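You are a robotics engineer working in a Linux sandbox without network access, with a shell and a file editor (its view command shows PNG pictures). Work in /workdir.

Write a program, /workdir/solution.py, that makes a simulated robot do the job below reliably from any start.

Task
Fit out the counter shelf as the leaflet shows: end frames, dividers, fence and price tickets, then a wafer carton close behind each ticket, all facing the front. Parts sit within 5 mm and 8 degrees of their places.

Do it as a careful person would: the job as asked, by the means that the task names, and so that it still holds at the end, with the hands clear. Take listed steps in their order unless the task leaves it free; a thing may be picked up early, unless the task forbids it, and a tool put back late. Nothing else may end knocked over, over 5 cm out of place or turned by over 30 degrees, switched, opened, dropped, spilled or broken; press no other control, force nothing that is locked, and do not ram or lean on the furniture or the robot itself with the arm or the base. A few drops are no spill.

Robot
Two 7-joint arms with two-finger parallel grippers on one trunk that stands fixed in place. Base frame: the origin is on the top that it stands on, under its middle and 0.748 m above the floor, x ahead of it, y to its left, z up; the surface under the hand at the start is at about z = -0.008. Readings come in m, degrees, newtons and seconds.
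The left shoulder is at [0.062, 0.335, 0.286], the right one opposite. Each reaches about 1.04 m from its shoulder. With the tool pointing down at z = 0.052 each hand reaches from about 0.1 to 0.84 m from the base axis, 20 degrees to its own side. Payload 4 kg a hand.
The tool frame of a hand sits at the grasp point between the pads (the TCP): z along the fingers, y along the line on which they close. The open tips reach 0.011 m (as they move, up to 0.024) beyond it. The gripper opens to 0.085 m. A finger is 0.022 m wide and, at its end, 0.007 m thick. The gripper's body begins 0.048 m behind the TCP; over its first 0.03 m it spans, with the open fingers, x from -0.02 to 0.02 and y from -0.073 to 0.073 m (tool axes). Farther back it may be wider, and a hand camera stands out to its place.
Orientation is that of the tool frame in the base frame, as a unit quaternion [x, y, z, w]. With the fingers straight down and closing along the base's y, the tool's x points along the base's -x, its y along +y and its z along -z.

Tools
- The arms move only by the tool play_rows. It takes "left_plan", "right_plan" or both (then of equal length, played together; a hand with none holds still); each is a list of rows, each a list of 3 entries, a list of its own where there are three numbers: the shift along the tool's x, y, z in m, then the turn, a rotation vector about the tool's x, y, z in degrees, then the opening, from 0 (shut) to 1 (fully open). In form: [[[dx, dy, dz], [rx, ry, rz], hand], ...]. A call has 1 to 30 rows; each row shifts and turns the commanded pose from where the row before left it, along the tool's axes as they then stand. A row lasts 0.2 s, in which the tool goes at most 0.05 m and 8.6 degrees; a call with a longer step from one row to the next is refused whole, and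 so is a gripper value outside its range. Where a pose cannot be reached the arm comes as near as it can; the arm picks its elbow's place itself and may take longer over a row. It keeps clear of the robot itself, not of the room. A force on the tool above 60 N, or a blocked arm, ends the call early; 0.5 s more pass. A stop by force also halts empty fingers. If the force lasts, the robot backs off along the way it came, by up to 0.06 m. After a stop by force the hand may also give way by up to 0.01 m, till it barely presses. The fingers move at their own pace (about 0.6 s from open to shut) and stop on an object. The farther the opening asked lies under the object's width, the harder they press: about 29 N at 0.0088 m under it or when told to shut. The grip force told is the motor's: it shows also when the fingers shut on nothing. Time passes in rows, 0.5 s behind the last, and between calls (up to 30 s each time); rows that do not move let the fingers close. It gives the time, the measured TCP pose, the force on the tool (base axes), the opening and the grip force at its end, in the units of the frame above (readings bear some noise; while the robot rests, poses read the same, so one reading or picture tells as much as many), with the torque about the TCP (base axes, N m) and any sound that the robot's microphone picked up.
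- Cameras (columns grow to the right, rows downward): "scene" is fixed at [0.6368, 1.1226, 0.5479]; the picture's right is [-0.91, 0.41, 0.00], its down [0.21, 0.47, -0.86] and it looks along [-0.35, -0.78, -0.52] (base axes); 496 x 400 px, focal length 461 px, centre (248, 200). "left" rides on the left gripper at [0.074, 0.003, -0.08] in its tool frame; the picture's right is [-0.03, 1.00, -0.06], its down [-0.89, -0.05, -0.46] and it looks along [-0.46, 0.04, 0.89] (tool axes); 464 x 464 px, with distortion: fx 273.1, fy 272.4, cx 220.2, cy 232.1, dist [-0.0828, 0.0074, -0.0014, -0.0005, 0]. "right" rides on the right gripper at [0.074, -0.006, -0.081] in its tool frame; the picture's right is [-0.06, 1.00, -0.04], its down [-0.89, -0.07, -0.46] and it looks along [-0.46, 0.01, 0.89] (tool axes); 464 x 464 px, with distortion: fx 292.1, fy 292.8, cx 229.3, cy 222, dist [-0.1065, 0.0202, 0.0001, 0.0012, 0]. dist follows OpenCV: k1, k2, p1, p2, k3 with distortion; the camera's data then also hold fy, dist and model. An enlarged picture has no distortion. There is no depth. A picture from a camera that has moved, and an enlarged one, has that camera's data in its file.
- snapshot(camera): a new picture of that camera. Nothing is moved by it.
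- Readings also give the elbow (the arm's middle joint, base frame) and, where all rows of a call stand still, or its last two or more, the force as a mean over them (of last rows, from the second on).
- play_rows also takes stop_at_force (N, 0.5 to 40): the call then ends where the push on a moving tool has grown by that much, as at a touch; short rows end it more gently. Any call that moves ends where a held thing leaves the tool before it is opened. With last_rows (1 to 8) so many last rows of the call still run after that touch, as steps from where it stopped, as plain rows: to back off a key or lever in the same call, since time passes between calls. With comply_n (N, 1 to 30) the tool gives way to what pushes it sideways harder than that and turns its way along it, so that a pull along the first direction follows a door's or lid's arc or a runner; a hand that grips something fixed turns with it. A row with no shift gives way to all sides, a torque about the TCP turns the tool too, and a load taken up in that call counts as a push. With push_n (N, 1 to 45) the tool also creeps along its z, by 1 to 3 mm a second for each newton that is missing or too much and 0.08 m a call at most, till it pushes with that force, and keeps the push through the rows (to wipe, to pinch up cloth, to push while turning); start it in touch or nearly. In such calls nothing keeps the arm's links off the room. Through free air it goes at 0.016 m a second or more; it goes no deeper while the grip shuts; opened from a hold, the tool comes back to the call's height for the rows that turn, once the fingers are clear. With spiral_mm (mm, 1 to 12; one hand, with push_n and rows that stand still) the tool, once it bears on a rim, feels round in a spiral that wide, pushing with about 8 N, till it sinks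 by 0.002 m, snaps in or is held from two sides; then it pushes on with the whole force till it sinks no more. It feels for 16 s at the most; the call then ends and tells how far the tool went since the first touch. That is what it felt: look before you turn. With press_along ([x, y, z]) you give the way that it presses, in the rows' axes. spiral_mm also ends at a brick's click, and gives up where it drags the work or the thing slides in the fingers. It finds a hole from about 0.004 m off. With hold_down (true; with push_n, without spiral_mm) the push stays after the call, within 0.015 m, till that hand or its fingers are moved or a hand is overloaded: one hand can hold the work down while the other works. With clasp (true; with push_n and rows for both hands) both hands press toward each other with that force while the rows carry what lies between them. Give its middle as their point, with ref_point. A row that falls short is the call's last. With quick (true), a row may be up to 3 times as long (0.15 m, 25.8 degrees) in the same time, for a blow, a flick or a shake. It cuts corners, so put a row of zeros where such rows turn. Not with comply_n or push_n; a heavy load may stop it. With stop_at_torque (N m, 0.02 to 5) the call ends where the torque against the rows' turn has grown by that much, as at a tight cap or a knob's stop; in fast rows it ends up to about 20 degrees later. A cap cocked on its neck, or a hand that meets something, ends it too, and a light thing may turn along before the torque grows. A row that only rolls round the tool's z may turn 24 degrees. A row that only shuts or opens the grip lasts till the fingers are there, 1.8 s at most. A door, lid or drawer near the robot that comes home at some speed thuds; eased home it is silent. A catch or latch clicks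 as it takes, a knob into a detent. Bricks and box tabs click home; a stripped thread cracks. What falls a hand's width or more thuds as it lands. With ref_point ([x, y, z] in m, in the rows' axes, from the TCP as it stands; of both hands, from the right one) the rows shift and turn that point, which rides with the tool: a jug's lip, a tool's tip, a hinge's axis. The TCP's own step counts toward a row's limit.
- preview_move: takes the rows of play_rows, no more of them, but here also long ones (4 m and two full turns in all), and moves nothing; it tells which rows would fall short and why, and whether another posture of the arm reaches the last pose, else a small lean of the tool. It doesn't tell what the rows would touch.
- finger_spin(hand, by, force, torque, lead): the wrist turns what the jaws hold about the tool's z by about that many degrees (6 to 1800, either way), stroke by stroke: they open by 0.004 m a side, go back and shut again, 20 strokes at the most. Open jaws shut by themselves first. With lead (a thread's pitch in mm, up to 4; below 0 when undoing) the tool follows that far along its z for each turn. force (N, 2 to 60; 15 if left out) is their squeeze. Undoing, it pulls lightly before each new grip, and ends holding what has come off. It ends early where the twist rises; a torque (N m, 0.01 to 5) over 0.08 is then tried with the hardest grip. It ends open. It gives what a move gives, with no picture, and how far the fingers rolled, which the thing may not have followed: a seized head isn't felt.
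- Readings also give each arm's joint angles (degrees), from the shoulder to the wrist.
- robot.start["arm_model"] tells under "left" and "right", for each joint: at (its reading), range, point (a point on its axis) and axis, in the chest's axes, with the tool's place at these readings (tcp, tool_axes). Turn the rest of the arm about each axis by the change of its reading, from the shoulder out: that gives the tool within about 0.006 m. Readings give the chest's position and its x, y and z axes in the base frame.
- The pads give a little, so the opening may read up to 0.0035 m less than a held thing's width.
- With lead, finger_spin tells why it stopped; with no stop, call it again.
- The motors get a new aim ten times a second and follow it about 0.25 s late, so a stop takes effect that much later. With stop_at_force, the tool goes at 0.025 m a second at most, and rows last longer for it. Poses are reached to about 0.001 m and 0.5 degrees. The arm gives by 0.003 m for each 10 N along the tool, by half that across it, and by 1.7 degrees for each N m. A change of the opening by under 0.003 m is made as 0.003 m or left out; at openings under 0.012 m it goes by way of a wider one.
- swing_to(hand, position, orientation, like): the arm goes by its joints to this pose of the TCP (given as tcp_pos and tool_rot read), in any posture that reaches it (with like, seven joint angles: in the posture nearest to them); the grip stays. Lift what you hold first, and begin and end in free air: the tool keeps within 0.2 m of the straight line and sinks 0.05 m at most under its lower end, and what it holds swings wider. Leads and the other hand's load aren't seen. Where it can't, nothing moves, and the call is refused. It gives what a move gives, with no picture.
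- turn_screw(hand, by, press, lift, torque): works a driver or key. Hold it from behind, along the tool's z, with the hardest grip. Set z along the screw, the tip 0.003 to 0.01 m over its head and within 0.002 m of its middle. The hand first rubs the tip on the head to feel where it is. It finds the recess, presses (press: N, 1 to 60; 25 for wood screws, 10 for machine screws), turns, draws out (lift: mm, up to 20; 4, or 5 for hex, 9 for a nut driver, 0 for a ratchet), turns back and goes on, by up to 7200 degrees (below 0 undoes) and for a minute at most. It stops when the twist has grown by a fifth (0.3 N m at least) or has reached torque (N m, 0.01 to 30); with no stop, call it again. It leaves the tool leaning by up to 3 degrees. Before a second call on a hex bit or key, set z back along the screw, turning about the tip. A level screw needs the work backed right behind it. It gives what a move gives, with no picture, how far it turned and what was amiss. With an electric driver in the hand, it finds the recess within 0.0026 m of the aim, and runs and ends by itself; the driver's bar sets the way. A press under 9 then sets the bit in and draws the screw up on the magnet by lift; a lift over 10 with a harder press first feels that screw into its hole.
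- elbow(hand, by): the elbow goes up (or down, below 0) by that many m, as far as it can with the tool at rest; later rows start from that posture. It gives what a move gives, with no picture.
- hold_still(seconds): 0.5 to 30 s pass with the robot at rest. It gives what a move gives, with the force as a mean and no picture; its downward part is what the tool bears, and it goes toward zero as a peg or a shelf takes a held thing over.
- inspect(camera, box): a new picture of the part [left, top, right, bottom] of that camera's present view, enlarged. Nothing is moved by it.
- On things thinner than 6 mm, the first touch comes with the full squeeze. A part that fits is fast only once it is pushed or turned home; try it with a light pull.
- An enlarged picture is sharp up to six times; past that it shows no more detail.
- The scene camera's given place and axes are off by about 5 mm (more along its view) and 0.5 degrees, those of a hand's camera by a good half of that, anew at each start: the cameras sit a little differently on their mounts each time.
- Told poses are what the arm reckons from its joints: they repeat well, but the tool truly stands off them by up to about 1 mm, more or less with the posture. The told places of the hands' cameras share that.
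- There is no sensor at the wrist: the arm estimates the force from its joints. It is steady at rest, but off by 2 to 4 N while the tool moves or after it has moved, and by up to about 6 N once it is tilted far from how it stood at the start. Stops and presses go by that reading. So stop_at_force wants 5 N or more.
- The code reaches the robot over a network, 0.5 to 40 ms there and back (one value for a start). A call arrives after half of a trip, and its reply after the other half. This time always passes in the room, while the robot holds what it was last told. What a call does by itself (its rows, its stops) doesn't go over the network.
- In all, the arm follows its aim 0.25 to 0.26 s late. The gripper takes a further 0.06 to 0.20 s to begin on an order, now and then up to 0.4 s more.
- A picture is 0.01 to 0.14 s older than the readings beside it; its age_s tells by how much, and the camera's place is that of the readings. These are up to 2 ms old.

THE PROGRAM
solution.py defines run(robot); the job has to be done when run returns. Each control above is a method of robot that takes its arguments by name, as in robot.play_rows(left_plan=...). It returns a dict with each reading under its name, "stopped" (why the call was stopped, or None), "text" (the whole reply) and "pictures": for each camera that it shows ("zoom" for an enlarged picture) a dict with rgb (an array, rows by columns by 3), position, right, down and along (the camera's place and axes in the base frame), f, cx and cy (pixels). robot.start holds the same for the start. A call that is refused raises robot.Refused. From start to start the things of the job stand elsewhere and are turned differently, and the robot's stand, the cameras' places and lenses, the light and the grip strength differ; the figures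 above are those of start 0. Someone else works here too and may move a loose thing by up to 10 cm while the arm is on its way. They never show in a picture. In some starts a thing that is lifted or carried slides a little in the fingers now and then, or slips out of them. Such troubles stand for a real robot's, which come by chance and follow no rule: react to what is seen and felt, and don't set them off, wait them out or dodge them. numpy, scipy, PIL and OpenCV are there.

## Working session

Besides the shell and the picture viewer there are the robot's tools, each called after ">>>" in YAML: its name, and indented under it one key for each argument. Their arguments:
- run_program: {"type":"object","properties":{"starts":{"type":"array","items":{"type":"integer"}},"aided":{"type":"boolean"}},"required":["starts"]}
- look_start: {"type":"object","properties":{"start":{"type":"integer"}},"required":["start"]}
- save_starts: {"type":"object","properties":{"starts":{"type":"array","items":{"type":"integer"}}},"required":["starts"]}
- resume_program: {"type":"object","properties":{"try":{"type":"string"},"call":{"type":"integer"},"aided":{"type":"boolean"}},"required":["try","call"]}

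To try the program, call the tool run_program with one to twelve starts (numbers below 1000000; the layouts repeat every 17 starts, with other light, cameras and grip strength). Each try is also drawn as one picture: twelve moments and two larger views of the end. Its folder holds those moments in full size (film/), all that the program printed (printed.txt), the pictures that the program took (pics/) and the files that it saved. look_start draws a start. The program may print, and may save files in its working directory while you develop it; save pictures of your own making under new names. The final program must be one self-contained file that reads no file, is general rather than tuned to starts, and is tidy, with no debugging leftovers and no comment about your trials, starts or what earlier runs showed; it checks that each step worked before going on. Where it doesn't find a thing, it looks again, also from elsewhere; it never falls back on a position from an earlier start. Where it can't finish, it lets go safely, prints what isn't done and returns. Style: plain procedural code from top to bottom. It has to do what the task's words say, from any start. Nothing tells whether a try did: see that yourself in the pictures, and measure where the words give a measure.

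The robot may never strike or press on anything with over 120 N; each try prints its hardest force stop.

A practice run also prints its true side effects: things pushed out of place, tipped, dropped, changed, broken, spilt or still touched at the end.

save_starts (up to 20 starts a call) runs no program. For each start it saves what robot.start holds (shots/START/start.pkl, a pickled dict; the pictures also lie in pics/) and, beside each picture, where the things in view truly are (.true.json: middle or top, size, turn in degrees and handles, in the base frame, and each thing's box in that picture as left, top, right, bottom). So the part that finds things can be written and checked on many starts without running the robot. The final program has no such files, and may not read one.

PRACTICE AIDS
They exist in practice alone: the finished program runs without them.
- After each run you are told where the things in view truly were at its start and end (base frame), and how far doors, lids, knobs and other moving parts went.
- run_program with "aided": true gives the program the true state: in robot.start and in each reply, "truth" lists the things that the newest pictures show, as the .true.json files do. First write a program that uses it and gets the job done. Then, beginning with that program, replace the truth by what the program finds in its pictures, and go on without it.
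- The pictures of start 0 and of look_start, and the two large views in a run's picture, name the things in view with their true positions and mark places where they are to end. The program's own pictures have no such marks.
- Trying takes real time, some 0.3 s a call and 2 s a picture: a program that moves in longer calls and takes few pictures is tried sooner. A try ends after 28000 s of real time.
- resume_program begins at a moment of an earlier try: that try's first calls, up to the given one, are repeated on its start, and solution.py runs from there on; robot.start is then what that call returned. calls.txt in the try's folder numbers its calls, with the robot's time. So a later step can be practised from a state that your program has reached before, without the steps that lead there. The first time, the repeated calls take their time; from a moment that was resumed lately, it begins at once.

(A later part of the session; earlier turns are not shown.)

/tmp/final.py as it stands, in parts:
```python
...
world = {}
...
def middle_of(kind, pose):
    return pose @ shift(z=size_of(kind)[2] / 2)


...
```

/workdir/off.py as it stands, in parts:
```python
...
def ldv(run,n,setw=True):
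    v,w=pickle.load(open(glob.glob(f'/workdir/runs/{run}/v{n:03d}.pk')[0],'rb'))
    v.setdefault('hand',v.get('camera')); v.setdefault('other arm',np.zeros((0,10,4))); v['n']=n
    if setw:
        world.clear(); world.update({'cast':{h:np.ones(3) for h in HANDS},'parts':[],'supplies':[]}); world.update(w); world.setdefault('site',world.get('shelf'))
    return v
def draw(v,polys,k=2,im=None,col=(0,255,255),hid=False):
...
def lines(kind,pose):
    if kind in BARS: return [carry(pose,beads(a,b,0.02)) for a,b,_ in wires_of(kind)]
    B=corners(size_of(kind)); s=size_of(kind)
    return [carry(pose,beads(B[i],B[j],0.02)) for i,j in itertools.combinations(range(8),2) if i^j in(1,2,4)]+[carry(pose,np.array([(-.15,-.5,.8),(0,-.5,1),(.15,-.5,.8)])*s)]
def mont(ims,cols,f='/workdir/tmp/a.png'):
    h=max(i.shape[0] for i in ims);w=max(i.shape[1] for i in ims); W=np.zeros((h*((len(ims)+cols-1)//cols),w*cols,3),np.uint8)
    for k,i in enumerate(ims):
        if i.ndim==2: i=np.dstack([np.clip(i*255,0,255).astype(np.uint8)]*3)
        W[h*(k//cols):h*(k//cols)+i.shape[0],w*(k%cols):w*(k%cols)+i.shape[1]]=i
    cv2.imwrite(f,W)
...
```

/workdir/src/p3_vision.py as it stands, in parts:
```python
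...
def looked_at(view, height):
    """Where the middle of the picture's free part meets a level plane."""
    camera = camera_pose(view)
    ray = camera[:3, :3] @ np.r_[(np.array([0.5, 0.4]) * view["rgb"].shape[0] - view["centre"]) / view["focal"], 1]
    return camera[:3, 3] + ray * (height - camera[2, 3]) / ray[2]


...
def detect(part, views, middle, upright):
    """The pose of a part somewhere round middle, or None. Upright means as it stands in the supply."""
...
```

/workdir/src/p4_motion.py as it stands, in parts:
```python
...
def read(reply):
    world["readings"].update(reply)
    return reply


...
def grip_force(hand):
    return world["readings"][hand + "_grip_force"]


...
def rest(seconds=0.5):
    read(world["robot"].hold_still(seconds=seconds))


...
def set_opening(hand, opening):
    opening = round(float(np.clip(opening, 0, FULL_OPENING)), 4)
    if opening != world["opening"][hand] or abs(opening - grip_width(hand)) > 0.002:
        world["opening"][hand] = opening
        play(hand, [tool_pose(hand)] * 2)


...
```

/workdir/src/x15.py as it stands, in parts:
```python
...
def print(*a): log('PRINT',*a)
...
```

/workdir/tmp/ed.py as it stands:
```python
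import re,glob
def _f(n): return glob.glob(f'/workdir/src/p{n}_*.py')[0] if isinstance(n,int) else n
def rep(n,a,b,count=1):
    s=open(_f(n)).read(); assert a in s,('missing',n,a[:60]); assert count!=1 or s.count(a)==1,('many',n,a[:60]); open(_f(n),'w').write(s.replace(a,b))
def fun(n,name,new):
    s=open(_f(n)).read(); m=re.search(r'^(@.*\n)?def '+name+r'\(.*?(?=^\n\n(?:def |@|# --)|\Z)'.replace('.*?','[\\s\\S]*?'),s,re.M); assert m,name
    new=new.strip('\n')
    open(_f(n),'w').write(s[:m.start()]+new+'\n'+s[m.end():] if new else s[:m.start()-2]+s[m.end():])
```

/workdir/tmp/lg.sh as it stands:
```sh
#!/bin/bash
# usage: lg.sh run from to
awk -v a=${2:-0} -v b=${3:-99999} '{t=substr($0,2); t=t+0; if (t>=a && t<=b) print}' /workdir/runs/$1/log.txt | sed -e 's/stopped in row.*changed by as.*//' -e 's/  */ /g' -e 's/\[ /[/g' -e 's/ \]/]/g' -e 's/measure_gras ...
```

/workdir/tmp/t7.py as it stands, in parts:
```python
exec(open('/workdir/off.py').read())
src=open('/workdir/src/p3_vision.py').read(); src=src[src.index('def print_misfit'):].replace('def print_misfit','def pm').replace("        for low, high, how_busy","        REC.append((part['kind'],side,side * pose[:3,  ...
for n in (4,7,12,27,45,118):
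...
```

```bash
cd /workdir; cat > tmp/e21.py <<'E'
exec(open('/workdir/tmp/ed.py').read())
fun(7,'close_gently','''
def close_gently(hand, width):
    """A carton is crushed from just over a millimetre under its width on, so creep up on that."""
    for under in np.arange(0.0006, 0.003, 0.0002):
        set_opening(hand, width - under + 0.005)
        set_opening(hand, width - under)
        rest()
        if grip_force(hand) > (1.7 if under < 0.0009 else 0.9):
            return
''')
E
python3 tmp/e21.py; bash tmp/lg.sh 035_start2028 0 99999 | awk '/take fence/{f=1} f' | grep -v "fs:search_for\|drift\|fs:review.*m [01]\.[089]" | cut -c1-150 | head -130
```

```text
[1053.2 v168] take fence 
[1065.2 v169] fit take m 1.00 s 0.67 [-3. -0.3 -0.3] [-0.8 -0. 0.] TRUE [2. 1.9 0.8] yaw 0 tilt 2/0
[1073.2 v169] took left [-30. -0. 0.] depth 0.028 w 0.0044/0.0043 30.9
[1073.2 v169] set_down fence left [0. -26. 32.]
[1078.5 v169] INJECT drop at row 13 of 20 [-0. -25. 127.]
[1079.7 v169] PRINT The fence: dropped.
[1079.7 v169] PRINT The fence slipped out of the fingers.
[1079.7 v169] search_for fence 
[1346.5 v205] PRINT The fence: it was not found.
[1346.5 v205] search_for fence 
[1650.2 v241] PRINT The fence: it was not found.
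[1650.2 v241] search_for fence 
[1931.6 v277] PRINT The fence: it was not found.
[1961.1 v281] fit fs:review divider m 0.75 s 0.83 [0.8 0. -2.2] [0.1 0. -0.2] TRUE [-0.4 -0.1 0.9] yaw 0 tilt 0/0
[1961.1 v281] fit fs:review green ticket m 0.62 s 1.00 [-0.1 -1.4 -0.] [2.9 0. -2.2] TRUE [-0.3 1.7 0.9] yaw 2 tilt 3/2
[1961.1 v281] search_for fence 
[2191.9 v317] PRINT The fence: it was not found.
[2191.9 v317] search_for fence 
[2285.7 v329] examine fence 
[2325.2 v332] fit examine m 0.61 s 0.61 [0.9 -0.1 1.1] [-2.6 0.1 0.4] TRUE [78.7 -0.3 1.5] yaw 0 tilt 59/65
[2325.2 v332] fit examine m 0.60 s 0.61 [0.4 -0.2 -1.3] [-3.3 -0.1 -0.2] TRUE [79.3 -1.2 25.3] yaw 0 tilt 59/114
[2325.2 v332] fit examine m 0.64 s 0.68 [0.6 0.5 0.9] [-2.7 0.1 0.] TRUE [39.5 -0.5 1.6] yaw 0 tilt 59/65
[2325.2 v332] fit examine m 0.62 s 0.68 [0.3 -0.2 -1.] [-2.6 -0.2 -0.1] TRUE [39.9 -1. 25.1] yaw 0 tilt 59/115
[2325.2 v332] fit examine m 0.74 s 0.80 [-0.2 -0. 1.] [3.1 -0.2 -0.1] TRUE [0.8 0.3 1.4] yaw 0 tilt 59/59
[2325.2 v332] fit examine m 0.65 s 0.80 [0.3 -0.2 -1.] [-2.8 -0.3 -0.1] TRUE [0.4 -1.2 25.2] yaw 0 tilt 59/115
[2325.2 v332] fit examine m 0.52 s 0.92 [-0.2 0.2 0.6] [3.7 -0.1 -0.2] TRUE [-38.7 -0. 1.9] yaw 0 tilt 59/59
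[2325.2 v332] fit examine m 0.52 s 0.91 [0. -0.3 -0.7] [-2.6 0. 0.] TRUE [-38.9 -1. 24.9] yaw 0 tilt 59/115
[2325.2 v332] fit examine m 0.50 s 0.88 [-0.3 0.2 1.] [4. -0.4 -0.3] TRUE [-78. -0.3 2.] yaw 0 tilt 59/59
[2325.2 v332] fit examine m 0.47 s 0.92 [-0.1 -0.3 -0.7] [-2.8 -0.2 0.1] TRUE [-78.2 -1. 25.2] yaw 0 tilt 59/115
[2325.2 v332] fit fl:examine m 0.45 s 0.78 [0.2 -3. 3.3] [0. 0.3 -0.] TRUE [0.6 2.6 -1.9] yaw 0 tilt 59/90
[2325.2 v332] take fence 
[2341.7 v333] fit take m 0.75 s 0.60 [-1.3 -0.4 -0.2] [0. -0.1 -0.] TRUE [2.1 0.7 1.6] yaw 0 tilt 59/59
[2349.3 v333] took left [-135. 0. -30.] depth 0.0 w 0.0384/0.0370 30.0
[2349.3 v333] hand_over fence left [-169. 28. 189.]
[2400.3 v336] fit mg m 0.29 s 0.37 [-12.4 0.1 2.7] [2.6 2.9 -3.7] TRUE [-6.6 7.7 -3.] yaw 109 tilt 50/47
[2400.3 v336] fit mg m 0.22 s 0.43 [-0.7 6.1 2.6] [-3.4 -6.3 -0.1] TRUE [-10.5 3.6 -0.9] yaw 60 tilt 50/55
[2400.3 v336] fit mg m 0.24 s 0.57 [7.1 8.3 -0.3] [12.2 5.2 -6.6] TRUE [-10.8 -2.6 0.1] yaw 36 tilt 50/37
[2400.3 v336] fit mg m 0.96 s 0.61 [1.1 -0.4 1.] [-1.5 0.1 1.9] TRUE [-0.1 1.3 -0.6] yaw 0 tilt 50/50
[2400.3 v336] fit mg m 0.44 s 0.65 [7.1 6. -0.8] [-0.3 0.2 -22.7] TRUE [0.3 -13.6 1.1] yaw -3 tilt 50/49
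[2400.3 v336] fit mg m 0.29 s 0.47 [-2.1 -11.7 -1.8] [-6.5 3.6 -2.3] TRUE [1.5 -2.3 2.1] yaw -36 tilt 50/56
[2400.3 v336] fit mg m 0.32 s 0.36 [-3.2 -6.8 4.2] [0.6 -2.4 -6.7] TRUE [-2.1 -12.2 -3.6] yaw -66 tilt 50/46
[2400.3 v336] take fence left
[2413.3 v337] fit take m 1.00 s 0.62 [2.2 0.6 0.1] [-0.3 -0. 0.] TRUE [-2.3 0.6 -0.8] yaw 0 tilt 50/50
[2421.4 v337] took right [2. -1. 47.] depth 0.028 w 0.0040/0.0043 30.3
[2421.4 v337] set_down fence right [0. -26. 32.]
[2447.7 v338] fit mg m 0.98 s 0.64 [-0.7 -0.3 -1.6] [0.2 -0.1 -0.1] TRUE [-1.6 0.8 0.5] yaw 0 tilt 0/0
[2451.8 v341] fit mg m 0.85 s 0.47 [-0. 0.2 -0.8] [0.2 0.1 -0.1] TRUE [-1.1 0.5 1.4] yaw 0 tilt 0/0
[2456.1 v345] fit fs:set_down m 0.84 s 0.65 [1.2 -0. 0.1] [0.5 0. -0.] TRUE [-1.2 0.4 1.3] yaw 0 tilt 0/1
[2456.1 v345] take red carton 
[2481.7 v346] fit take m 1.00 s 1.00 [0.6 4.4 0.4] [0. -0. 0.4] TRUE [-0.8 -1.1 1.] yaw 0 tilt 0/0
[2492.3 v346] closed in 6.4 s, under 1.0, read 0.4, F 1.7
[2494.9 v346] took left [-131. 0. 0.] depth 0.028 w 0.0316/0.0320 2.3
[2494.9 v346] set_down red carton left [-125. 2. 32.]
[2513.4 v348] fit mg m 1.00 s 0.38 [-1.7 -0.8 2.1] [-0.6 0. 0.1] TRUE [-0.2 0.9 -1.1] yaw 0 tilt 1/1
[2522.7 v352] fit mg m 0.93 s 0.37 [-0. -0. -0.7] [0.1 -0. 0.] TRUE [-0.5 0.8 -0.8] yaw 0 tilt 0/0
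[2524.0 v354] fit mg m 0.95 s 0.36 [0.2 -0.1 0.3] [-0.2 -0.5 0.] TRUE [-0.9 0.4 -0.4] yaw 0 tilt 0/0
[2528.6 v358] fit fs:set_down m 0.91 s 0.78 [-0. 1.5 1.] [0. 0. -0.] TRUE [-0.9 -0.6 0.1] yaw 0 tilt 0/0
[2528.6 v358] take yellow carton 
[2551.1 v359] fit take m 1.00 s 1.00 [0.5 3.6 0.5] [0. -0. 0.1] TRUE [-0.7 -1.2 0.9] yaw 0 tilt 0/0
[2561.4 v359] closed in 6.4 s, under 1.2, read 0.4, F 2.1
[2564.0 v359] took left [-132. 0. -0.] depth 0.028 w 0.0316/0.0320 2.1
[2564.0 v359] set_down yellow carton left [-42. 2. 32.]
[2585.7 v361] fit mg m 0.99 s 0.39 [-0.9 -1.1 1.4] [-0.6 0.1 0.1] TRUE [-0.7 1.1 -0.4] yaw 0 tilt 1/0
[2591.5 v365] fit mg m 0.98 s 0.48 [-0.1 0.2 -0.3] [0.2 0. -0.1] TRUE [-0.8 0.7 0.1] yaw 0 tilt 1/1
[2593.1 v367] fit mg m 0.99 s 0.48 [-0.3 -0.1 0.4] [-0.1 0.1 0.] TRUE [-0.7 0.6 0.] yaw 0 tilt 0/0
[2593.1 v369] SHELF GONE 2
[2593.1 v369] fit fs:stands_as_before m 1.00 s 0.11 [2.6 -0.3 0.2] [-1.3 0.1 0.] TRUE [-0.2 -1.5 -1.7] yaw 0 tilt 4/4
[2593.1 v369] fit fs:stands_as_before m 0.93 s 0.20 [0.4 -1.3 0.4] [0.8 0. 0.1] TRUE [-0.2 -1. -0.9] yaw 0 tilt 4/3
[2597.5 v371] fit fs:set_down m 0.97 s 0.93 [0.5 1.4 1.1] [0. 0. -0.1] TRUE [-0.9 -0.1 0.] yaw 0 tilt 0/0
[2597.5 v371] take green carton 
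[2627.6 v372] fit take m 1.00 s 1.00 [1.2 1.2 0.1] [-0. 0. -0.5] TRUE [0.5 -0.9 0.6] yaw 0 tilt 0/0
[2640.6 v372] closed in 8.8 s, under 1.2, read 0.4, F 2.7
[2643.2 v372] took left [-132. 0. 0.] depth 0.028 w 0.0316/0.0320 3.2
[2643.2 v372] set_down green carton left [42. 2. 32.]
[2659.5 v374] fit mg m 0.97 s 0.53 [-1.2 -0.9 1.2] [-0.7 0.6 0.] TRUE [0.3 0.5 0.1] yaw 0 tilt 1/1
[2664.9 v378] fit mg m 0.97 s 0.60 [-0.5 -0.2 2.2] [-0.3 -2.1 0.1] TRUE [0.5 0.5 -0.2] yaw 0 tilt 2/2
[2664.9 v378] rim [0.8 0.5 4.3] [-0.2 -1.8 0.]
[2667.9 v380] fit mg m 0.97 s 0.60 [-0.3 -0.1 -0.5] [0. 0.1 0.] TRUE [-0.5 1. 0.7] yaw 0 tilt 0/0
[2669.5 v382] fit mg m 0.98 s 0.60 [-0. -0.1 0.2] [-0.2 0.1 0.1] TRUE [-0.5 0.9 0.5] yaw 0 tilt 0/0
[2673.8 v386] fit fs:set_down m 0.96 s 0.97 [-1.5 1.2 0.8] [0. -0. 0.] TRUE [-0.7 0.2 0.4] yaw 0 tilt 0/0
[2673.8 v386] take purple carton 
[2690.2 v387] fit take m 1.00 s 1.00 [-0.4 -0.8 -0.1] [-0. -0. -0.1] TRUE [-1.9 -0.4 0.7] yaw 0 tilt 0/0
[2701.2 v387] closed in 6.8 s, under 1.0, read 0.4, F 2.0
[2703.8 v387] took left [49. -0. -0.] depth 0.028 w 0.0316/0.0320 1.7
[2703.8 v387] set_down purple carton left [125. 2. 32.]
[2717.4 v389] fit mg m 0.96 s 0.56 [-1.5 -0.8 0.7] [-0.7 0.3 0.] TRUE [-0.1 1.2 0.1] yaw 0 tilt 0/0
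[2722.7 v393] fit mg m 0.96 s 0.61 [-1. -0.1 2.5] [-0.1 -2.4 -0.1] TRUE [0.5 0.9 0.5] yaw 0 tilt 2/2
[2722.7 v393] rim [1. 2.1 3.7] [0.2 -2.2 -0.2]
[2725.9 v395] fit mg m 0.98 s 0.61 [-0.6 -0. 0.3] [0.1 0.5 -0.1] TRUE [0.8 1.1 0.6] yaw 0 tilt 1/1
[2727.3 v397] fit mg m 0.98 s 0.61 [-0.2 -0.1 -0.] [0.1 0. 0.1] TRUE [0.1 0.6 0.4] yaw 0 tilt 1/0
[2731.5 v401] fit fs:set_down m 0.97 s 0.97 [-2.3 1.1 0.9] [0. -0. 0.6] TRUE [-0.2 0.3 0.3] yaw 0 tilt 0/0
[2751.8 v405] fit fs:review divider m 0.78 s 0.59 [-1.4 0.6 0.4] [0.2 -0. 0.1] TRUE [0.4 1.7 0.4] yaw 0 tilt 4/6
[2751.8 v405] fit fs:review fence m 0.56 s 0.37 [-3.1 2.1 0.4] [1. -0.1 -0.5] TRUE [-0.1 -2.2 0.9] yaw 1 tilt 0/2
[2751.8 v405] examine fence 
[2776.2 v408] fit examine m 0.68 s 0.52 [0.8 -0.6 3.8] [-2.5 0.4 0.9] TRUE [-0.9 -1.4 -3.] yaw 0 tilt 0/1
[2776.2 v408] fit fs:examine m 0.64 s 0.51 [-0.3 -0.3 2.4] [3.4 0. -0.1] TRUE [-0.7 -1.4 -1.] yaw 0 tilt 0/3
[2793.8 v412] fit fs:review divider m 0.79 s 0.59 [-0.1 -0.2 -0.5] [-0.2 -0.1 -0.1] TRUE [0.5 1.9 0.9] yaw 0 tilt 4/6
[2793.8 v412] fit fs:review fence m 0.54 s 0.40 [-0.5 0.6 -1.4] [-2.1 0. -0.6] TRUE [-0.2 -1.9 0.4] yaw 1 tilt 0/1
[2799.6 v412] PRINT Not done: fence.
[2799.6 v412] END
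```

```bash
cd /workdir; cat > tmp/q4.py <<'E'
exec(open('/workdir/off.py').read())
ims=[]
for n in (170,171,173,409,410,411):
    v=ldv('035_start2028',n)
    f=[p for p in world['parts'] if p['kind']=='fence'][0]
    ims.append(draw(v,lines('fence',f['pose'])[:1] if n>400 else [],k=1))
mont(ims,3)
E
python3 tmp/q4.py; cat src/p3*.py
```

```text
# ---------------------------------------------------------------- pictures

def view_from(picture, hand):
    told = np.eye(4)
    told[:3] = np.column_stack([picture[key] for key in ("right", "down", "along", "position")])
    return {"rgb": picture["rgb"], "hand": hand, "told": told, "maps": {},
            "focal": np.array([picture["f"], picture.get("fy", picture["f"])]),
            "centre": np.array([picture["cx"], picture["cy"]]) - 0.5,
            "dist": picture.get("dist"),
            "hands": [(tool_pose(h), grip_width(h)) for h in HANDS],
            "other arm": arm_solids(OTHER[hand])}


def camera_pose(view):
    return view["told"] @ world["mount error"][view["hand"]]


def project(view, points):
    """Pixel places (column, row) of points given in the base frame."""
    local = carry(inverse(camera_pose(view)), points)
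    flat = local[..., :2] / np.maximum(local[..., 2:], 1e-3)
    if view["dist"] is not None:
        k1, k2, p1, p2, k3 = view["dist"]
        x, y = np.moveaxis(np.clip(flat, -1.6, 1.6), -1, 0)
        r2 = np.minimum(x * x + y * y, 2.5)
        flat = flat * (1 + r2 * (k1 + r2 * (k2 + r2 * k3)))[..., None] + np.stack(
            [2 * p1 * x * y + p2 * (r2 + 2 * x * x), 2 * p2 * x * y + p1 * (r2 + 2 * y * y)], -1)
    return flat * view["focal"] + view["centre"]


def lens_at(hand, pose):
    """What is needed to project into this hand's camera with the tool at this pose."""
    return dict(world["lens"][hand], told=pose @ world["mount"][hand])


def look(hand, points=None):
    """A picture from this hand's camera, enlarged round the points if there are any."""
    if points is not None:
        side = world["lens"][hand]["rgb"].shape[0]
        pixels = np.clip(project(lens_at(hand, tool_pose(hand)), points), 0, side)
        half = max(np.ptp(pixels, axis=0).max() / 2 + 14, side / 12)
        if half < 0.42 * side:
            middle = np.clip((pixels.min(0) + pixels.max(0)) / 2, half, side - half)
            box = [int(round(v)) for v in (*(middle - half), *(middle + half))]
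            return view_from(world["robot"].inspect(camera=hand, box=box)["pictures"]["zoom"], hand)
    return view_from(world["robot"].snapshot(camera=hand)["pictures"][hand], hand)


def sample(image, pixels):
    return map_coordinates(image, [pixels[..., 1], pixels[..., 0]], order=1, mode="nearest")


def hidden_by_hands(view):
    mask = np.zeros(view["rgb"].shape[:2], np.uint8)
    for pose, opening in view["hands"]:
        for prism in hand_prisms(opening):
            points = carry(pose, prism.reshape(-1, 3))
            if carry(inverse(camera_pose(view)), points)[:, 2].min() > 0.004:
                pixels = np.round(np.clip(project(view, points), -2e4, 2e4) * 8).astype(np.int32)
                cv2.fillConvexPoly(mask, cv2.convexHull(pixels), 1, shift=3)
    mask = cv2.dilate(mask, np.ones((3, 3), np.uint8), iterations=5)
    mask[:2] = mask[-2:] = mask[:, :2] = mask[:, -2:] = 1
    return mask


def picture_map(view, name):
    """One figure for each pixel: whether a hand hides it, how bright or dark it is, or how like a colour."""
    if name not in view["maps"]:
        r, g, b = np.moveaxis(view["rgb"] / world["cast"][view["hand"]], -1, 0)
        if name == "hidden":
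            image = hidden_by_hands(view)
        elif name == "bright":
            image = (r + g + b) / 3
        elif name == "dark":
            image = -0.5 * np.log(np.maximum(np.maximum(r, g), b) + 15)
        else:
            excess = {"red": r - g - np.abs(g - b) / 2, "yellow": np.minimum(r, g) - b,
                      "green": 1.4 * (g - np.maximum(r, b)), "purple": 1.3 * (np.minimum(b, 1.5 * r) - g)}[name]
            image = np.maximum(excess / 150, 0)
        view["maps"][name] = image.astype(np.float32)
    return view["maps"][name]


def flatten(view, name, middle, half, step):
    """A map of the picture laid onto the level square round middle; columns along x, rows along y."""
    ticks = np.arange(-round(half / step), round(half / step) + 1) * step
    x, y = np.meshgrid(ticks, ticks)
    points = np.stack([x, y, 0 * x], -1) + middle
    return sample(picture_map(view, name), project(view, points)), points


def looked_at(view, height):
    """Where the middle of the picture's free part meets a level plane."""
    camera = camera_pose(view)
    ray = camera[:3, :3] @ np.r_[(np.array([0.5, 0.4]) * view["rgb"].shape[0] - view["centre"]) / view["focal"], 1]
    return camera[:3, 3] + ray * (height - camera[2, 3]) / ray[2]


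# ---------------------------------------------------------------- finding the shelf

def rim_likeness(image, step):
    """How much each place of a flattened picture looks like the bright rim of a socket."""
    inner, outer = world["scale"] * RIM_INNER, world["scale"] * RIM_OUTER
    ticks = np.arange(-round(0.009 / step), round(0.009 / step) + 1) * step
    radius = np.hypot(*np.meshgrid(ticks, ticks))
    disc = (radius < outer + 0.002).astype(np.float32)
    disc /= disc.sum()
    rim = np.clip((radius - inner) / 0.001 + 0.5, 0, 1) * np.clip((outer - radius) / 0.001 + 0.5, 0, 1)
    rim -= (rim * disc).sum()
    spread = cv2.filter2D(image ** 2, -1, disc) - cv2.filter2D(image, -1, disc) ** 2
    return cv2.filter2D(image, -1, rim * disc) / np.sqrt((np.abs(spread) + 9) * (rim ** 2 * disc).sum())


def guess_shelf(views, least):
    """Pose and scale of the shelf from the pattern of at least so many of its sockets, or None."""
    height, rims = world["counter"] + SOCKETS[0, 2] * world["scale"], np.zeros(0, complex)
    for view in views:
        image, points = flatten(view, "bright", looked_at(view, height), 0.36, 0.001)
        likeness = rim_likeness(image, 0.001)
        peaks = (likeness == maximum_filter(likeness, 11)) & (likeness > 0.35)
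        new = (points[peaks] @ (1, 1j, 0))[np.argsort(-likeness[peaks])[:10 + 50 // len(views)]]
        rims = np.r_[rims, new[np.abs(new[:, None] - rims).min(1, initial=1) > 0.005]]
    pattern = SOCKETS @ (1, 1j, 0)
    most, best = least - 1, None
    for a, b in itertools.permutations(rims, 2):
        factor = (b - a) / (pattern[2] - pattern[0])
        if 0.82 < abs(factor) < 1.18:
            for first in (0, 1, 2, 5, 6, 7):
                gaps = np.abs((a + factor * (pattern - pattern[first]))[:, None] - rims)
                hit = gaps.min(1) < 0.005
                if hit.sum() > most and hit[10:].any():
                    most, best = hit.sum(), np.polyfit(pattern[hit], rims[gaps.argmin(1)[hit]], 1)
    if best is None:
        return None
    factor, origin = best
    return shift(origin.real, origin.imag, world["counter"]) @ turn("z", np.angle(factor, deg=True)), abs(factor)


def find_rims(view, search):
    """The numbers and pixel places of the sockets seen within search of where they should be."""
    angles = np.linspace(0, 2 * np.pi, 48, endpoint=False)
    spokes = np.column_stack([np.cos(angles), np.sin(angles), 0 * angles])
    numbers, pixels = [], []
    for number, middle in enumerate(carry(world["shelf"], world["scale"] * SOCKETS)):
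        if sample(picture_map(view, "hidden"), project(view, middle + 0.008 * spokes)).any():
            continue
        image, points = flatten(view, "bright", middle, search + 0.009, 0.0003)
        likeness = rim_likeness(image, 0.0003)[30:-30, 30:-30]
        if likeness.max() < 0.55:
            continue
        points = points[30:-30, 30:-30].reshape(-1, 3)
        middle = points[np.argmax(likeness.ravel() - 8 * length(points - middle))]
        offset = 0
        for radius, sign in ((RIM_INNER, 1), (RIM_OUTER, -1)):
            radii = radius * world["scale"] + np.linspace(-0.001, 0.001, 41)
            profiles = sample(picture_map(view, "bright"), project(view, middle + radii[:, None, None] * spokes))
            slopes = sign * gaussian_filter1d(profiles, 5, axis=0, order=1, mode="nearest")
            offset = offset + radii[slopes.argmax(0)] @ spokes / len(spokes)
        numbers.append(number)
        pixels.append(project(view, middle + offset))
    return np.array(numbers, int), np.reshape(pixels, (-1, 2))


def rim_misses(view, numbers, pixels, shelf):
    """About how far, in millimetres, the sighted sockets lie from those of a shelf at this pose."""
    points = carry(shelf, world["scale"] * SOCKETS[numbers])
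    return (300 * (project(view, points) - pixels) / view["focal"]).ravel()


def calibrate(hand, views, measure_kit):
    """Fit the camera's seat on its mount together with the shelf's pose. Returns the mean miss in mm.

    The arm's own error at each picture is fitted as well, and held small.
    """
    stiffness = np.r_[[20] * 3, [12] * 3, [0] * 5 if measure_kit else [50, 50, 120, 30, 1e4],
                      np.tile([170] * 3 + [50] * 3, len(views))]
    for search in (0.021, 0.008, 0.003):
        sightings = [(view, *find_rims(view, search)) for view in views]
        if sum(len(numbers) >= 4 for _, numbers, _ in sightings) < 4:
            return np.inf
        shelf, scale = world["shelf"], world["scale"]

        def misses(x):
            world["mount error"][hand] = nudge(x)
            world["shelf"] = shelf @ nudge([*x[6:9], 0, 0, x[9]])
            world["scale"] = scale + x[10]
            return np.concatenate([stiffness * x] + [
                rim_misses(*sighting, world["shelf"] @ nudge(arm_error))
                for sighting, arm_error in zip(sightings, x[11:].reshape(-1, 6))])

        best = least_squares(misses, np.zeros(len(stiffness)), loss="soft_l1", f_scale=0.2, x_scale=1e-3).x
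        miss = np.abs(misses(best)).mean()
    return miss


def shelf_is_gone(views):
    """Whether the shelf's sockets fail to show where they should be in plain view."""
    ring = RIM_OUTER * np.array([turn("z", angle)[:3, 0] for angle in range(0, 360, 30)])
    rims = carry(world["shelf"], world["scale"] * (SOCKETS[:, None] + ring)).reshape(-1, 3)
    due = 0
    for view in views:
        covered = screened(camera_pose(view)[:3, 3], rims, np.vstack([scenery(), view["other arm"]]))
        covered |= sample(picture_map(view, "hidden"), project(view, rims)) > 0
        due += (covered.reshape(len(SOCKETS), -1).mean(1) < 0.3).sum()
    return sum(len(find_rims(view, 0.003)[0]) for view in views) < (due - 2) / 8


def shelf_drift(views):
    """The level shift and turn that brings the shelf to where its sockets are seen, or None if too few are."""
    sightings = [(view, *find_rims(view, 0.005)) for view in views]
    if len({number for _, numbers, _ in sightings for number in numbers}) < 4:
        return None

    def misses(x):
        shelf = world["shelf"] @ nudge([x[0], x[1], 0, 0, 0, x[2]])
        return np.concatenate([x * (30, 30, 20)] + [rim_misses(*sighting, shelf) for sighting in sightings])

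    x, y, angle = least_squares(misses, np.zeros(3), loss="soft_l1", f_scale=0.3, x_scale=1e-3).x
    return nudge([x, y, 0, 0, 0, angle])


# ---------------------------------------------------------------- finding the parts

def face_edges(kind, normal):
    """The four edges of a box's face, each as a row of points in the part's frame."""
    box = corners(size_of(kind))
    face = box[(box - box.mean(0)) @ normal > 0][[0, 1, 3, 2]]
    return [np.linspace(a + 0.001 * unit(b - a), b + 0.001 * unit(a - b), 6 + int(length(a - b) / 0.003))
            for a, b in zip(face, np.roll(face, 1, 0))]


def outline(kind, eye, up):
    """Points of a part's outline as seen from the eye, and the outward direction at each; all in its frame.

    Of a box, the upper face stands out by its light, and faces seen at a flat angle lose their colour.
    """
    points, outward = [np.zeros((0, 3))], [np.zeros((0, 3))]
    if kind in BARS:
        for a, b, radius in wires_of(kind):
            spine = beads(a, b, max(length(b - a) / 27, 0.004 if radius > 0.0013 else 0.008))
            across = unit(np.cross(b - a, spine - eye))
            for side in (across, -across):
                free = ~screened(eye, spine + (radius + 0.001) * side, part_body(kind)[0], beyond=1)
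                points.append((spine + radius * side)[free])
                outward.append(side[free])
    else:
        for normal in np.vstack([np.eye(3), -np.eye(3)]):
            edges = face_edges(kind, normal)
            middle, upper = np.vstack(edges).mean(0), normal @ up == np.abs(up).max()
            for edge in edges if normal @ unit(eye - middle) > (0.1 if upper else 0.45) else []:
                across = unit(np.cross(edge[-1] - edge[0], edge - eye))
                across *= np.sign(((edge - middle) * across).sum(1))[:, None]
                free = upper | ~screened(eye, edge + 0.0001 * across, part_body(kind)[0], beyond=1)
                points.append(edge[free])
                outward.append(across[free])
    return np.vstack(points), np.vstack(outward)


def edge_profiles(part, pose, view, solids, offsets):
    """The visible outline in the base frame, how much like the part's edge the picture is at these
    offsets across it, and the share of the outline that is visible."""
    eye = camera_pose(view)[:3, 3]
    points, outward = outline(part["kind"], carry(inverse(pose), eye), pose[2, :3])
    points, outward = carry(pose, points), outward @ pose[:3, :3].T
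    seen = sample(picture_map(view, "hidden"), project(view, points)) == 0
    seen &= ~screened(eye, points, np.vstack([solids, view["other arm"]]))
    points, outward = points[seen], outward[seen]
    pixels = project(view, points[:, None] + outward[:, None] * offsets[:, None])
    blur = max(0.7 * length(pose[:3, 3] - eye) / view["focal"][0], 0.0003) / (offsets[1] - offsets[0])
    profiles = sample(picture_map(view, part["colour"]), pixels)
    drop = np.maximum(-3 * blur * gaussian_filter1d(profiles, blur, axis=1, order=1, mode="nearest"), 0)
    likeness = drop / (drop + 0.1)
    likeness[sample(picture_map(view, "hidden"), pixels) > 0] = 0.15
    return points, outward, likeness, seen.sum() / max(len(seen), 1)


def polish(part, pose, views, leeway, pivot=None, rounds=5):
    """Fit a part's outline to the pictures. The leeway is three shifts and three turns in the pivot's axes.

    Returns the pose, the share of the visible outline that lies on an edge, and the share that is visible.
    """
    pivot = middle_of(part["kind"], pose) if pivot is None else pivot
    leeway = np.r_[leeway[:3], np.radians(leeway[3:])] + 1e-9
    solids = scenery(without=part)
    step, moved = 0.0002, np.zeros(6)
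    offsets = step * np.arange(-110, 111)
    for spread in (*0.5 ** np.arange(rounds), 0):
        now = pivot @ nudge(moved)
        sights = [edge_profiles(part, now @ inverse(pivot) @ pose, view, solids, offsets) for view in views]
        points, outward, likeness = (np.vstack([sight[i] for sight in sights]) for i in range(3))
        if len(points) < 12:
            return pose, 0.0, 0.0
        outward = outward @ now[:3, :3]
        levers = np.hstack([outward, np.cross(carry(inverse(now), points), outward)]) / step
        starts = np.arange(len(points)) * len(offsets)
        best = np.zeros(6)
        for width in spread * 0.6 ** np.arange(5 if spread else 0):
            slack = 0.25 * width * length(levers * leeway).mean()
            widened = gaussian_filter1d(maximum_filter1d(likeness, 1 + 2 * int(slack), axis=1), 0.5 + slack, axis=1)
            trials = best + width * leeway * np.vstack([np.zeros(6), chance.normal(size=(600, 6))])
            places = np.clip(trials @ levers.T + len(offsets) / 2, 0, len(offsets) - 1).astype(int)
            scores = widened.ravel()[places + starts].mean(1) - 0.002 * (((moved + trials) / leeway) ** 2).sum(1)
            best = trials[scores.argmax()]
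        moved += best
    on_edge = likeness[:, np.abs(offsets) < 0.0007].max(1) > 0.4
    return now @ inverse(pivot) @ pose, on_edge.mean(), np.mean([sight[3] for sight in sights])


def fit_standing(part, pose, views):
    """Polish the pose of a part that stands on the floor of its seat, where a thin one may lean a little."""
    twist = 0.15 / size_of(part["kind"])[0]
    if part["kind"] != "carton":
        return polish(part, pose, views, (0.003, 0.002, 0.001, 3, twist / 4, twist), pivot=pose @ shift(z=0.01), rounds=4)
    return polish(part, stood_up(part, pose), views, (0.003, 0.003, 0.0005, 0, 0, twist), rounds=4)


def fit_lying(part, pose, views):
    """Polish the pose of a part that lies flat on the side that is now most nearly down."""
    middle = middle_of(part["kind"], pose)
    axis = max(np.vstack([middle[:3, :3].T, -middle[:3, :3].T]), key=lambda each: each[2])
    pivot = shift(*middle[:3, 3])
    level = about(pivot, nudge([0, 0, 0, *unit(np.cross(axis, UP)) * np.arccos(min(axis[2], 1))]))
    return polish(part, level @ pose, views, (0.003, 0.003, 0.003, 0, 0, 0.15 / max(size_of(part["kind"]))), pivot, rounds=4)


def traces(view, colour, level):
    """The pixels that may lie on a wire, or on the edge of a face of this colour."""
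    image = cv2.GaussianBlur(picture_map(view, colour), (0, 0), 0.7)
    patch = cv2.getStructuringElement(cv2.MORPH_ELLIPSE, (1 + 2 * int(view["focal"][0] / 45),) * 2)
    cross = cv2.getStructuringElement(cv2.MORPH_CROSS, (3, 3))
    if colour == "dark":
        return cv2.dilate(cv2.morphologyEx(image, cv2.MORPH_TOPHAT, patch), cross) > level
    return cv2.morphologyEx(image, cv2.MORPH_GRADIENT, np.ones((3, 3), np.uint8)) > level


def carve(part, views, middle, heights, level):
    """The points of free space round middle that lie on such traces in most of the pictures."""
    pitch = 0.0025
    ticks = np.arange(-0.24, 0.24, pitch)
    layer = np.stack(np.meshgrid(ticks + middle[0], ticks + middle[1], [world["counter"]]), -1).reshape(-1, 3)
    verdicts = [np.where(picture_map(view, "hidden") > 0, 0, 2.0 * traces(view, part["colour"], level) - 1)
                for view in views]
    solids, cloud = scenery(without=part), []
    for height in np.arange(*heights, pitch):
        points, hits, misses = layer + height * UP, np.zeros(len(layer)), np.zeros(len(layer))
        for view, verdict in zip(views, verdicts):
            columns, rows = np.clip(project(view, points) + 0.5, 0, len(verdict) - 1).astype(int).T
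            hits, misses = hits + (verdict[rows, columns] > 0), misses + (verdict[rows, columns] < 0)
            alive = misses <= len(views) // (5 if part["kind"] in BARS else 3)
            points, hits, misses = points[alive], hits[alive], misses[alive]
        points = points[hits >= 3 + (misses > 0)]
        cloud.append(points[distances(points, solids).min(0) > 0.0025])
    return np.vstack(cloud)


def nestle(kind, model, cloud, upright):
    """Different poses of the part at which these of its points lie within the cloud, the best first."""
    tree, count = cKDTree(cloud), 1000
    model = model[chance.choice(len(model), 48, replace=False)] - size_of(kind)[2] / 2 * UP
    turns = Rotation.from_quat(chance.normal(size=(count, 4)) * ((0, 0, 1, 1) if upright else 1)).as_matrix()
    middles = cloud[chance.integers(len(cloud), size=count)] - turns @ model.mean(0)
    if upright:
        middles[:, 2] = world["counter"] + SUPPLY_FLOOR + size_of(kind)[2] / 2
    free = np.array([1, 1, 0 if upright else 1])
    for radius in np.geomspace(0.03, 0.004, 16):
        points = model @ turns.transpose(0, 2, 1) + middles[:, None]
        misses, nearest = tree.query(points, eps=0.3, distance_upper_bound=3 * radius)
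        weights = (1e-9 + 1 / (1 + (misses / radius) ** 2))[..., None]
        weights /= weights.sum(1, keepdims=True)
        targets = points + (cloud[nearest % len(cloud)] - points) * free
        source, target = (weights * points).sum(1), (weights * targets).sum(1)
        overlap = ((targets - target[:, None]) * weights * free).transpose(0, 2, 1) @ ((points - source[:, None]) * free)
        left, _, right = np.linalg.svd(overlap + np.diag(1.0 - free) + 1e-7 * np.eye(3))
        left[:, :, 2] *= np.linalg.det(left @ right)[:, None]
        turns = left @ right @ turns
        middles = (left @ right @ (middles - source)[..., None])[..., 0] + target
    underside = (kind not in BARS) & (turns[:, 2] @ model.mean(0) < 0)
    poses, taken = [], []
    for i in np.argsort(np.clip(misses, 0.002, 0.006).mean(1) + underside)[:300]:
        if all(other.query(points[i])[0].max() > 0.008 for other in taken):
            pose = shift(*middles[i])
            pose[:3, :3] = turns[i]
            poses.append(pose @ shift(z=-size_of(kind)[2] / 2))
            taken.append(cKDTree(carry(poses[-1], part_body(kind)[1])))
    return poses


def share_of_others(part, pose):
    """The share of a wire part at this pose that runs along other parts, whose wires look just the same."""
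    body = carry(pose, part_body(part["kind"])[1])
    return (part["kind"] in BARS) * (distances(body, other_parts(part)) < 0.004).any(0).mean()


def detect(part, views, middle, upright):
    """The pose of a part somewhere round middle, or None. Upright means as it stands in the supply."""
    kind, heights = part["kind"], (0.002, 0.2)
    leeway = (0.004, 0.004, 0.001, 3, 0.3, 4) if upright else (0.005, 0.005, 0.005, 8, 6, 6)
    if kind == "fence":
        leeway = (*leeway[:4], leeway[4] / 3, leeway[5] / 3)
    if kind in BARS:
        models = [part_body(kind)[1]]
    elif upright:
        models, heights = [np.vstack(face_edges(kind, UP))], SUPPLY_FLOOR + size_of(kind)[2] + np.array([-0.002, 0.003])
    else:
        models = [np.vstack(face_edges(kind, normal)) for normal in np.eye(3)[kind == "ticket":]]
    best, found = 0.0, None
    for level in (0.17, 0.12, 0.24, 0.08):
        cloud = carve(part, views, middle, heights, level)
        for model in models if len(cloud) > 30 else []:
            for pose in nestle(kind, model, cloud, upright)[:5]:
                pose, match, seen = polish(part, pose, views, leeway, rounds=3)
                inside = (distances(carry(pose, part_body(kind)[1]), scenery(without=part)) < 0.001).any(0)
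                score = match * min(1, 0.6 + seen) - max(inside.mean(), share_of_others(part, pose))
                if score > best:
                    best, found = score, pose
        if best > 0.8:
            break
    return found if best > 0.6 else None


def print_misfit(part, pose, views):
    """How badly the bands of print on a box at this pose agree with the pictures."""
    heights = np.linspace(0.07, 0.93, 44)
    x, z = np.meshgrid(np.linspace(-0.41, 0.41, 50), heights)
    solids, misfit = scenery(without=part), 0.0
    for side, view in itertools.product((-1, 1), views):
        points = carry(pose, np.stack([x, 0 * x + side / 2, z], -1) * size_of(part["kind"]))
        eye, pixels = camera_pose(view)[:3, 3], project(view, points)
        covered = screened(eye, points.reshape(-1, 3), np.vstack([solids, view["other arm"]])).reshape(x.shape)
        seen = maximum_filter1d((covered + sample(picture_map(view, "hidden"), pixels)).max(1), 7) == 0
        face = np.log(15 + np.dstack([sample(view["rgb"][..., i] * 1.0, pixels) for i in range(3)]))
        fine, coarse = (cv2.GaussianBlur(face, (0, 0), sigmaX=sigma, sigmaY=1.2) for sigma in (1, 5))
        busy = np.clip(np.log2(length(fine - coarse).mean(1) / 0.025 + 1e-6) / 3, 0, 1)
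        tone = fine.mean((1, 2))
        light = np.clip((tone - gaussian_filter1d(tone * seen, 6) / gaussian_filter1d(seen + 1e-6, 6)) / 0.1, -1, 1)
        busy_print, light_print = (np.interp(10 * heights, range(1, 10), row) for row in PRINTS[part["kind"], side])
        facing = side * pose[:3, 1] @ unit(eye - points.mean((0, 1)))
        by_row = (busy - busy_print) ** 2 + (light - light_print) ** 2 / 3
        misfit += np.clip(2.5 * facing - 0.4, 0, 1) * (seen * by_row).mean()
    return misfit
```

View /workdir/tmp/a.png

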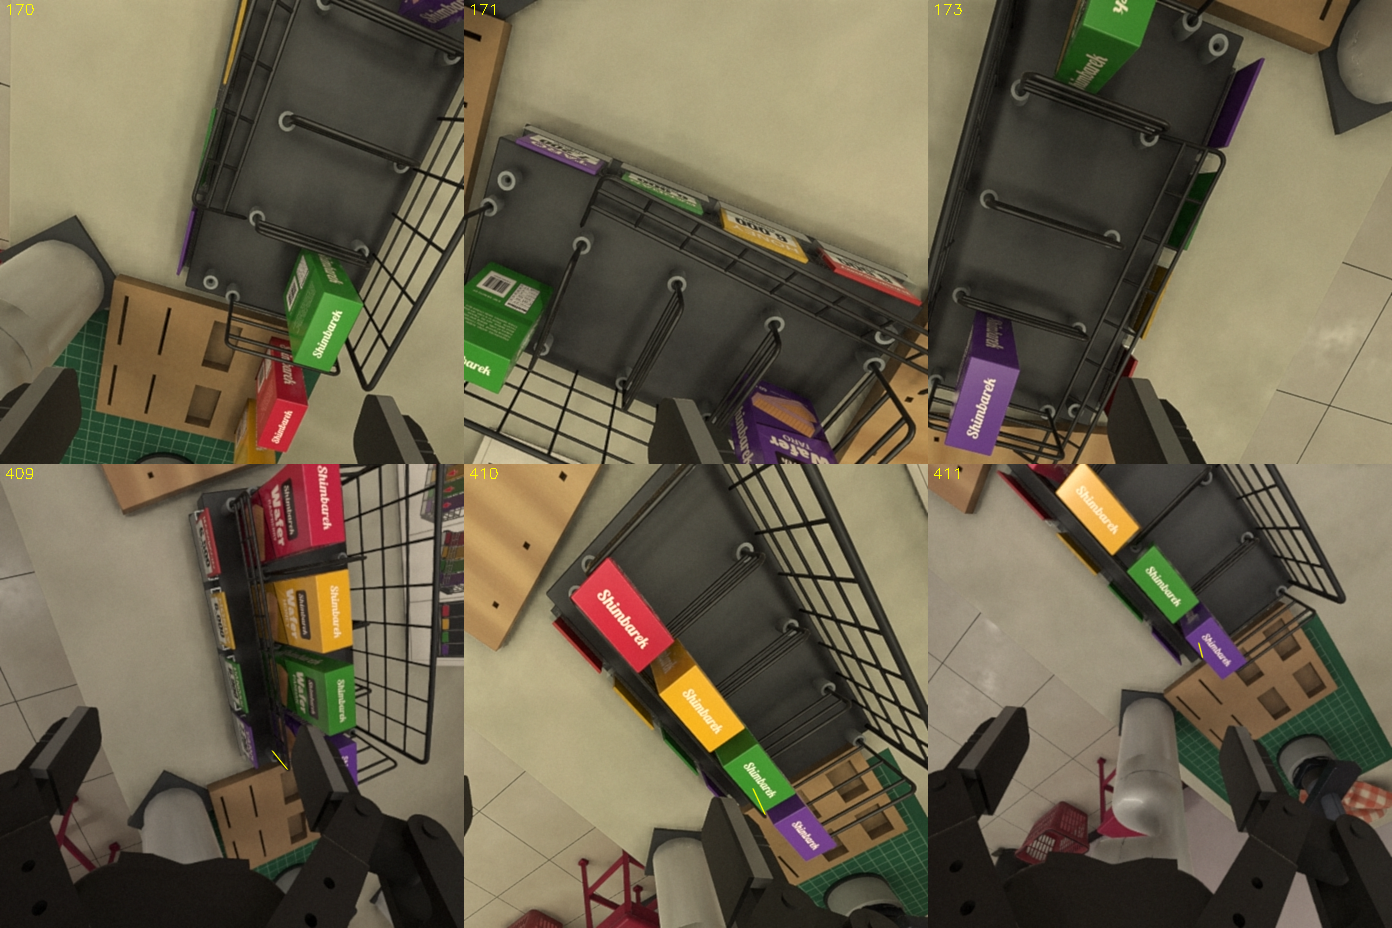

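```bash
cd /workdir; cat > tmp/q5.py <<'E'
exec(open('/workdir/off.py').read())
import inspect as _i
src=open('/workdir/src/p3_vision.py').read()
a=src.index('def detect'); b=src.index('def print_misfit')
exec(src[a:b].replace('return found if best > 0.6 else None','return best,found'))
for n0 in map(int,sys.argv[1:]):
    views=[ldv('035_start2028',n) for n in range(n0,n0+6)]
    f=[p for p in world['parts'] if p['kind']=='fence'][0]
    mid=np.mean([looked_at(v,world['counter']+0.07) for v in views],axis=0)
    t=[t for v in views for t in v['truth'] if 'fence' in t['name']]
    t0=time.time(); s,p=detect(f,views,mid,False)
    print(n0,mid.round(2),round(s,2),middle_of('fence',p)[:3,3] if p is not None else None,t and t[0]['centre'],round(time.time()-t0))
E
(python3 tmp/q5.py 170 176 182 206 &  python3 tmp/q5.py 188 194 200 212; wait); grep -h "fs:review" runs/03*/log.txt runs/02[6-9]*/log.txt | sed 's/.*fs:review//' | awk '{for(i=1;i<=NF;i++) if($i=="m") print $(i+1),$0}' | sort -n | cut -c1-130 | head -30
```

```text
188 [0.13 0.16 0.06] 0.44 [0.1239 0.0491 0.007 ] [0.375, 0.444, 0.042] 20
194 [0.64 0.4  0.06] 0.49 [0.6378 0.2702 0.0566] [0.375, 0.444, 0.042] 19
200 [0.57 0.62 0.06] 0.36 [0.4381 0.502  0.1903] [0.375, 0.444, 0.042] 17
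212 [0.33 0.4  0.06] 0.48 [0.3461 0.4337 0.0588] [0.375, 0.444, 0.042] 22
170 [0.3  0.38 0.06] 0.51 [0.3913 0.4821 0.0377] [0.375, 0.444, 0.042] 22
176 [0.34 0.36 0.06] 0.57 [0.3765 0.4413 0.0415] [0.375, 0.444, 0.042] 21
182 [0.41 0.14 0.06] 0.64 [0.6027 0.2421 0.0443] [0.375, 0.444, 0.042] 17
206 [0.32 0.38 0.06] 0.57 [0.4172 0.5127 0.0554] [0.375, 0.444, 0.042] 22
0.54  fence m 0.54 s 0.40 [-0.5  0.6 -1.4] [-2.1  0.  -0.6] TRUE [-0.2 -1.9  0.4] yaw 1 tilt 0/1
0.56  fence m 0.56 s 0.37 [-3.1  2.1  0.4] [ 1.  -0.1 -0.5] TRUE [-0.1 -2.2  0.9] yaw 1 tilt 0/2
0.56  fence m 0.56 s 0.40 [-0.6  0.3  0.2] [ 0.1 -0.   0.1] TRUE [0.5 1.3 0.1] yaw 0 tilt 4/0
0.58  fence m 0.58 s 0.46 [-0.3  0.6  0.7] [ 0.  0. -0.] TRUE [0.4 1.3 0.8] yaw 0 tilt 4/1
0.60  fence m 0.60 s 0.45 [-0.9  0.3  0.3] [-0.  0. -0.] TRUE [0.5 1.3 0.7] yaw 0 tilt 4/1
0.61  fence m 0.61 s 0.47 [ 0.6 -1.4  1.5] [-1.9 -0.  -0.2] 
0.62  fence m 0.62 s 0.29 [-1.2  1.3  1.6] [-3.8 -0.  -0. ] 
0.62  green ticket m 0.62 s 1.00 [-0.1 -1.4 -0. ] [ 2.9  0.  -2.2] TRUE [-0.3  1.7  0.9] yaw 2 tilt 3/2
0.66  fence m 0.66 s 0.33 [-0.3 -1.1  1.3] [ 4.6  0.  -0.2] 
0.66  fence m 0.66 s 0.45 [ 0.6 -0.4  0.1] [0.5 0.  0.1] 
0.67  fence m 0.67 s 0.32 [-0.6  0.4  0.6] [ 1.2  0.2 -0.1] 
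0.67  fence m 0.67 s 0.35 [-1.5  1.5 -0.3] [-0.5  0.  -0.8] TRUE [ 1.5 -2.4  0.6] yaw -179 tilt 0/0
0.71  fence m 0.71 s 0.43 [ 0.8  0.6 -2.5] [ 3.1  0.1 -0.2] TRUE [-0.2  0.7  2.8] yaw 0 tilt 0/1
0.71  fence m 0.71 s 0.48 [ 0.   0.8 -0.4] [-2.7 -0.  -0.5] 
0.71  fence m 0.71 s 0.49 [ 0.1 -0.1  0.7] [ 0.  -0.1  0.1] TRUE [ 0.3  0.9 -0.7] yaw 0 tilt 4/2
0.73  fence m 0.73 s 0.39 [ 0.2 -1.4  0.7] [-0.6 -0.1 -0.1] TRUE [-0.7  1.4  0.1] yaw 0 tilt 0/0
0.74  divider m 0.74 s 0.70 [ 0.3 -1.1  1.3] [-1.7 -0.2  0.1] TRUE [ 0.5  0.8 -0.6] yaw 179 tilt 0/2
0.74  fence m 0.74 s 0.36 [ 1.7 -0.5  0.5] [-1.5  0.  -0.1] TRUE [-1.1 -1.4 -0.5] yaw 179 tilt 4/1
0.74  fence m 0.74 s 0.36 [-0.3  0.6  1.7] [-1.   0.  -0.3] TRUE [-0.6 -3.1 -0.4] yaw 179 tilt 4/1
0.75  divider m 0.75 s 0.83 [ 0.8  0.  -2.2] [ 0.1  0.  -0.2] TRUE [-0.4 -0.1  0.9] yaw 0 tilt 0/0
0.75  fence m 0.75 s 0.42 [-0.3 -1.1  1.4] [ 3.2  0.1 -0.2] TRUE [ 1.2  1.1 -1.7] yaw -179 tilt 0/1
0.75  fence m 0.75 s 0.44 [-0.7 -1.4 -0.5] [ 2.4 -0.1 -0.6] TRUE [1.  2.  1.8] yaw 0 tilt 0/0
0.76  fence m 0.76 s 0.38 [ 0.1 -1.5  1.1] [-0.2 -0.2 -0.8] TRUE [1.2 1.8 0.3] yaw -179 tilt 0/0
0.76  fence m 0.76 s 0.43 [-0.4  0.4 -0.7] [-2.7  0.1 -0.3] TRUE [-0.1 -2.2  1.6] yaw 179 tilt 0/1
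0.77  divider m 0.77 s 0.73 [ 0.4 -0.1 -1.5] [-1.7 -0.2  1.5] TRUE [-0.3  0.4  0.2] yaw 179 tilt 0/1
0.77  fence m 0.77 s 0.41 [-0.8 -1.6 -0.8] [ 1.6 -0.1 -0.6] TRUE [-0.2  2.1  0.8] yaw 0 tilt 0/0
0.78  divider m 0.78 s 0.59 [-1.4  0.6  0.4] [ 0.2 -0.   0.1] TRUE [0.4 1.7 0.4] yaw 0 tilt 4/6
0.78  divider m 0.78 s 0.60 [-0.   0.7 -0.4] [ 0.4  0.2 -0.9] TRUE [-1.3 -0.1  0.9] yaw 0 tilt 4/4
0.78  fence m 0.78 s 0.33 [ 1.5 -1.7  0.6] [-0.   0.  -0.4] TRUE [ 0.2  2.  -0.8] yaw 0 tilt 4/5
0.78  fence m 0.78 s 0.33 [ 2.1 -0.5 -1.2] [ 1.3  0.  -0.6] TRUE [-2.3  1.7  1.1] yaw -179 tilt 0/0
```

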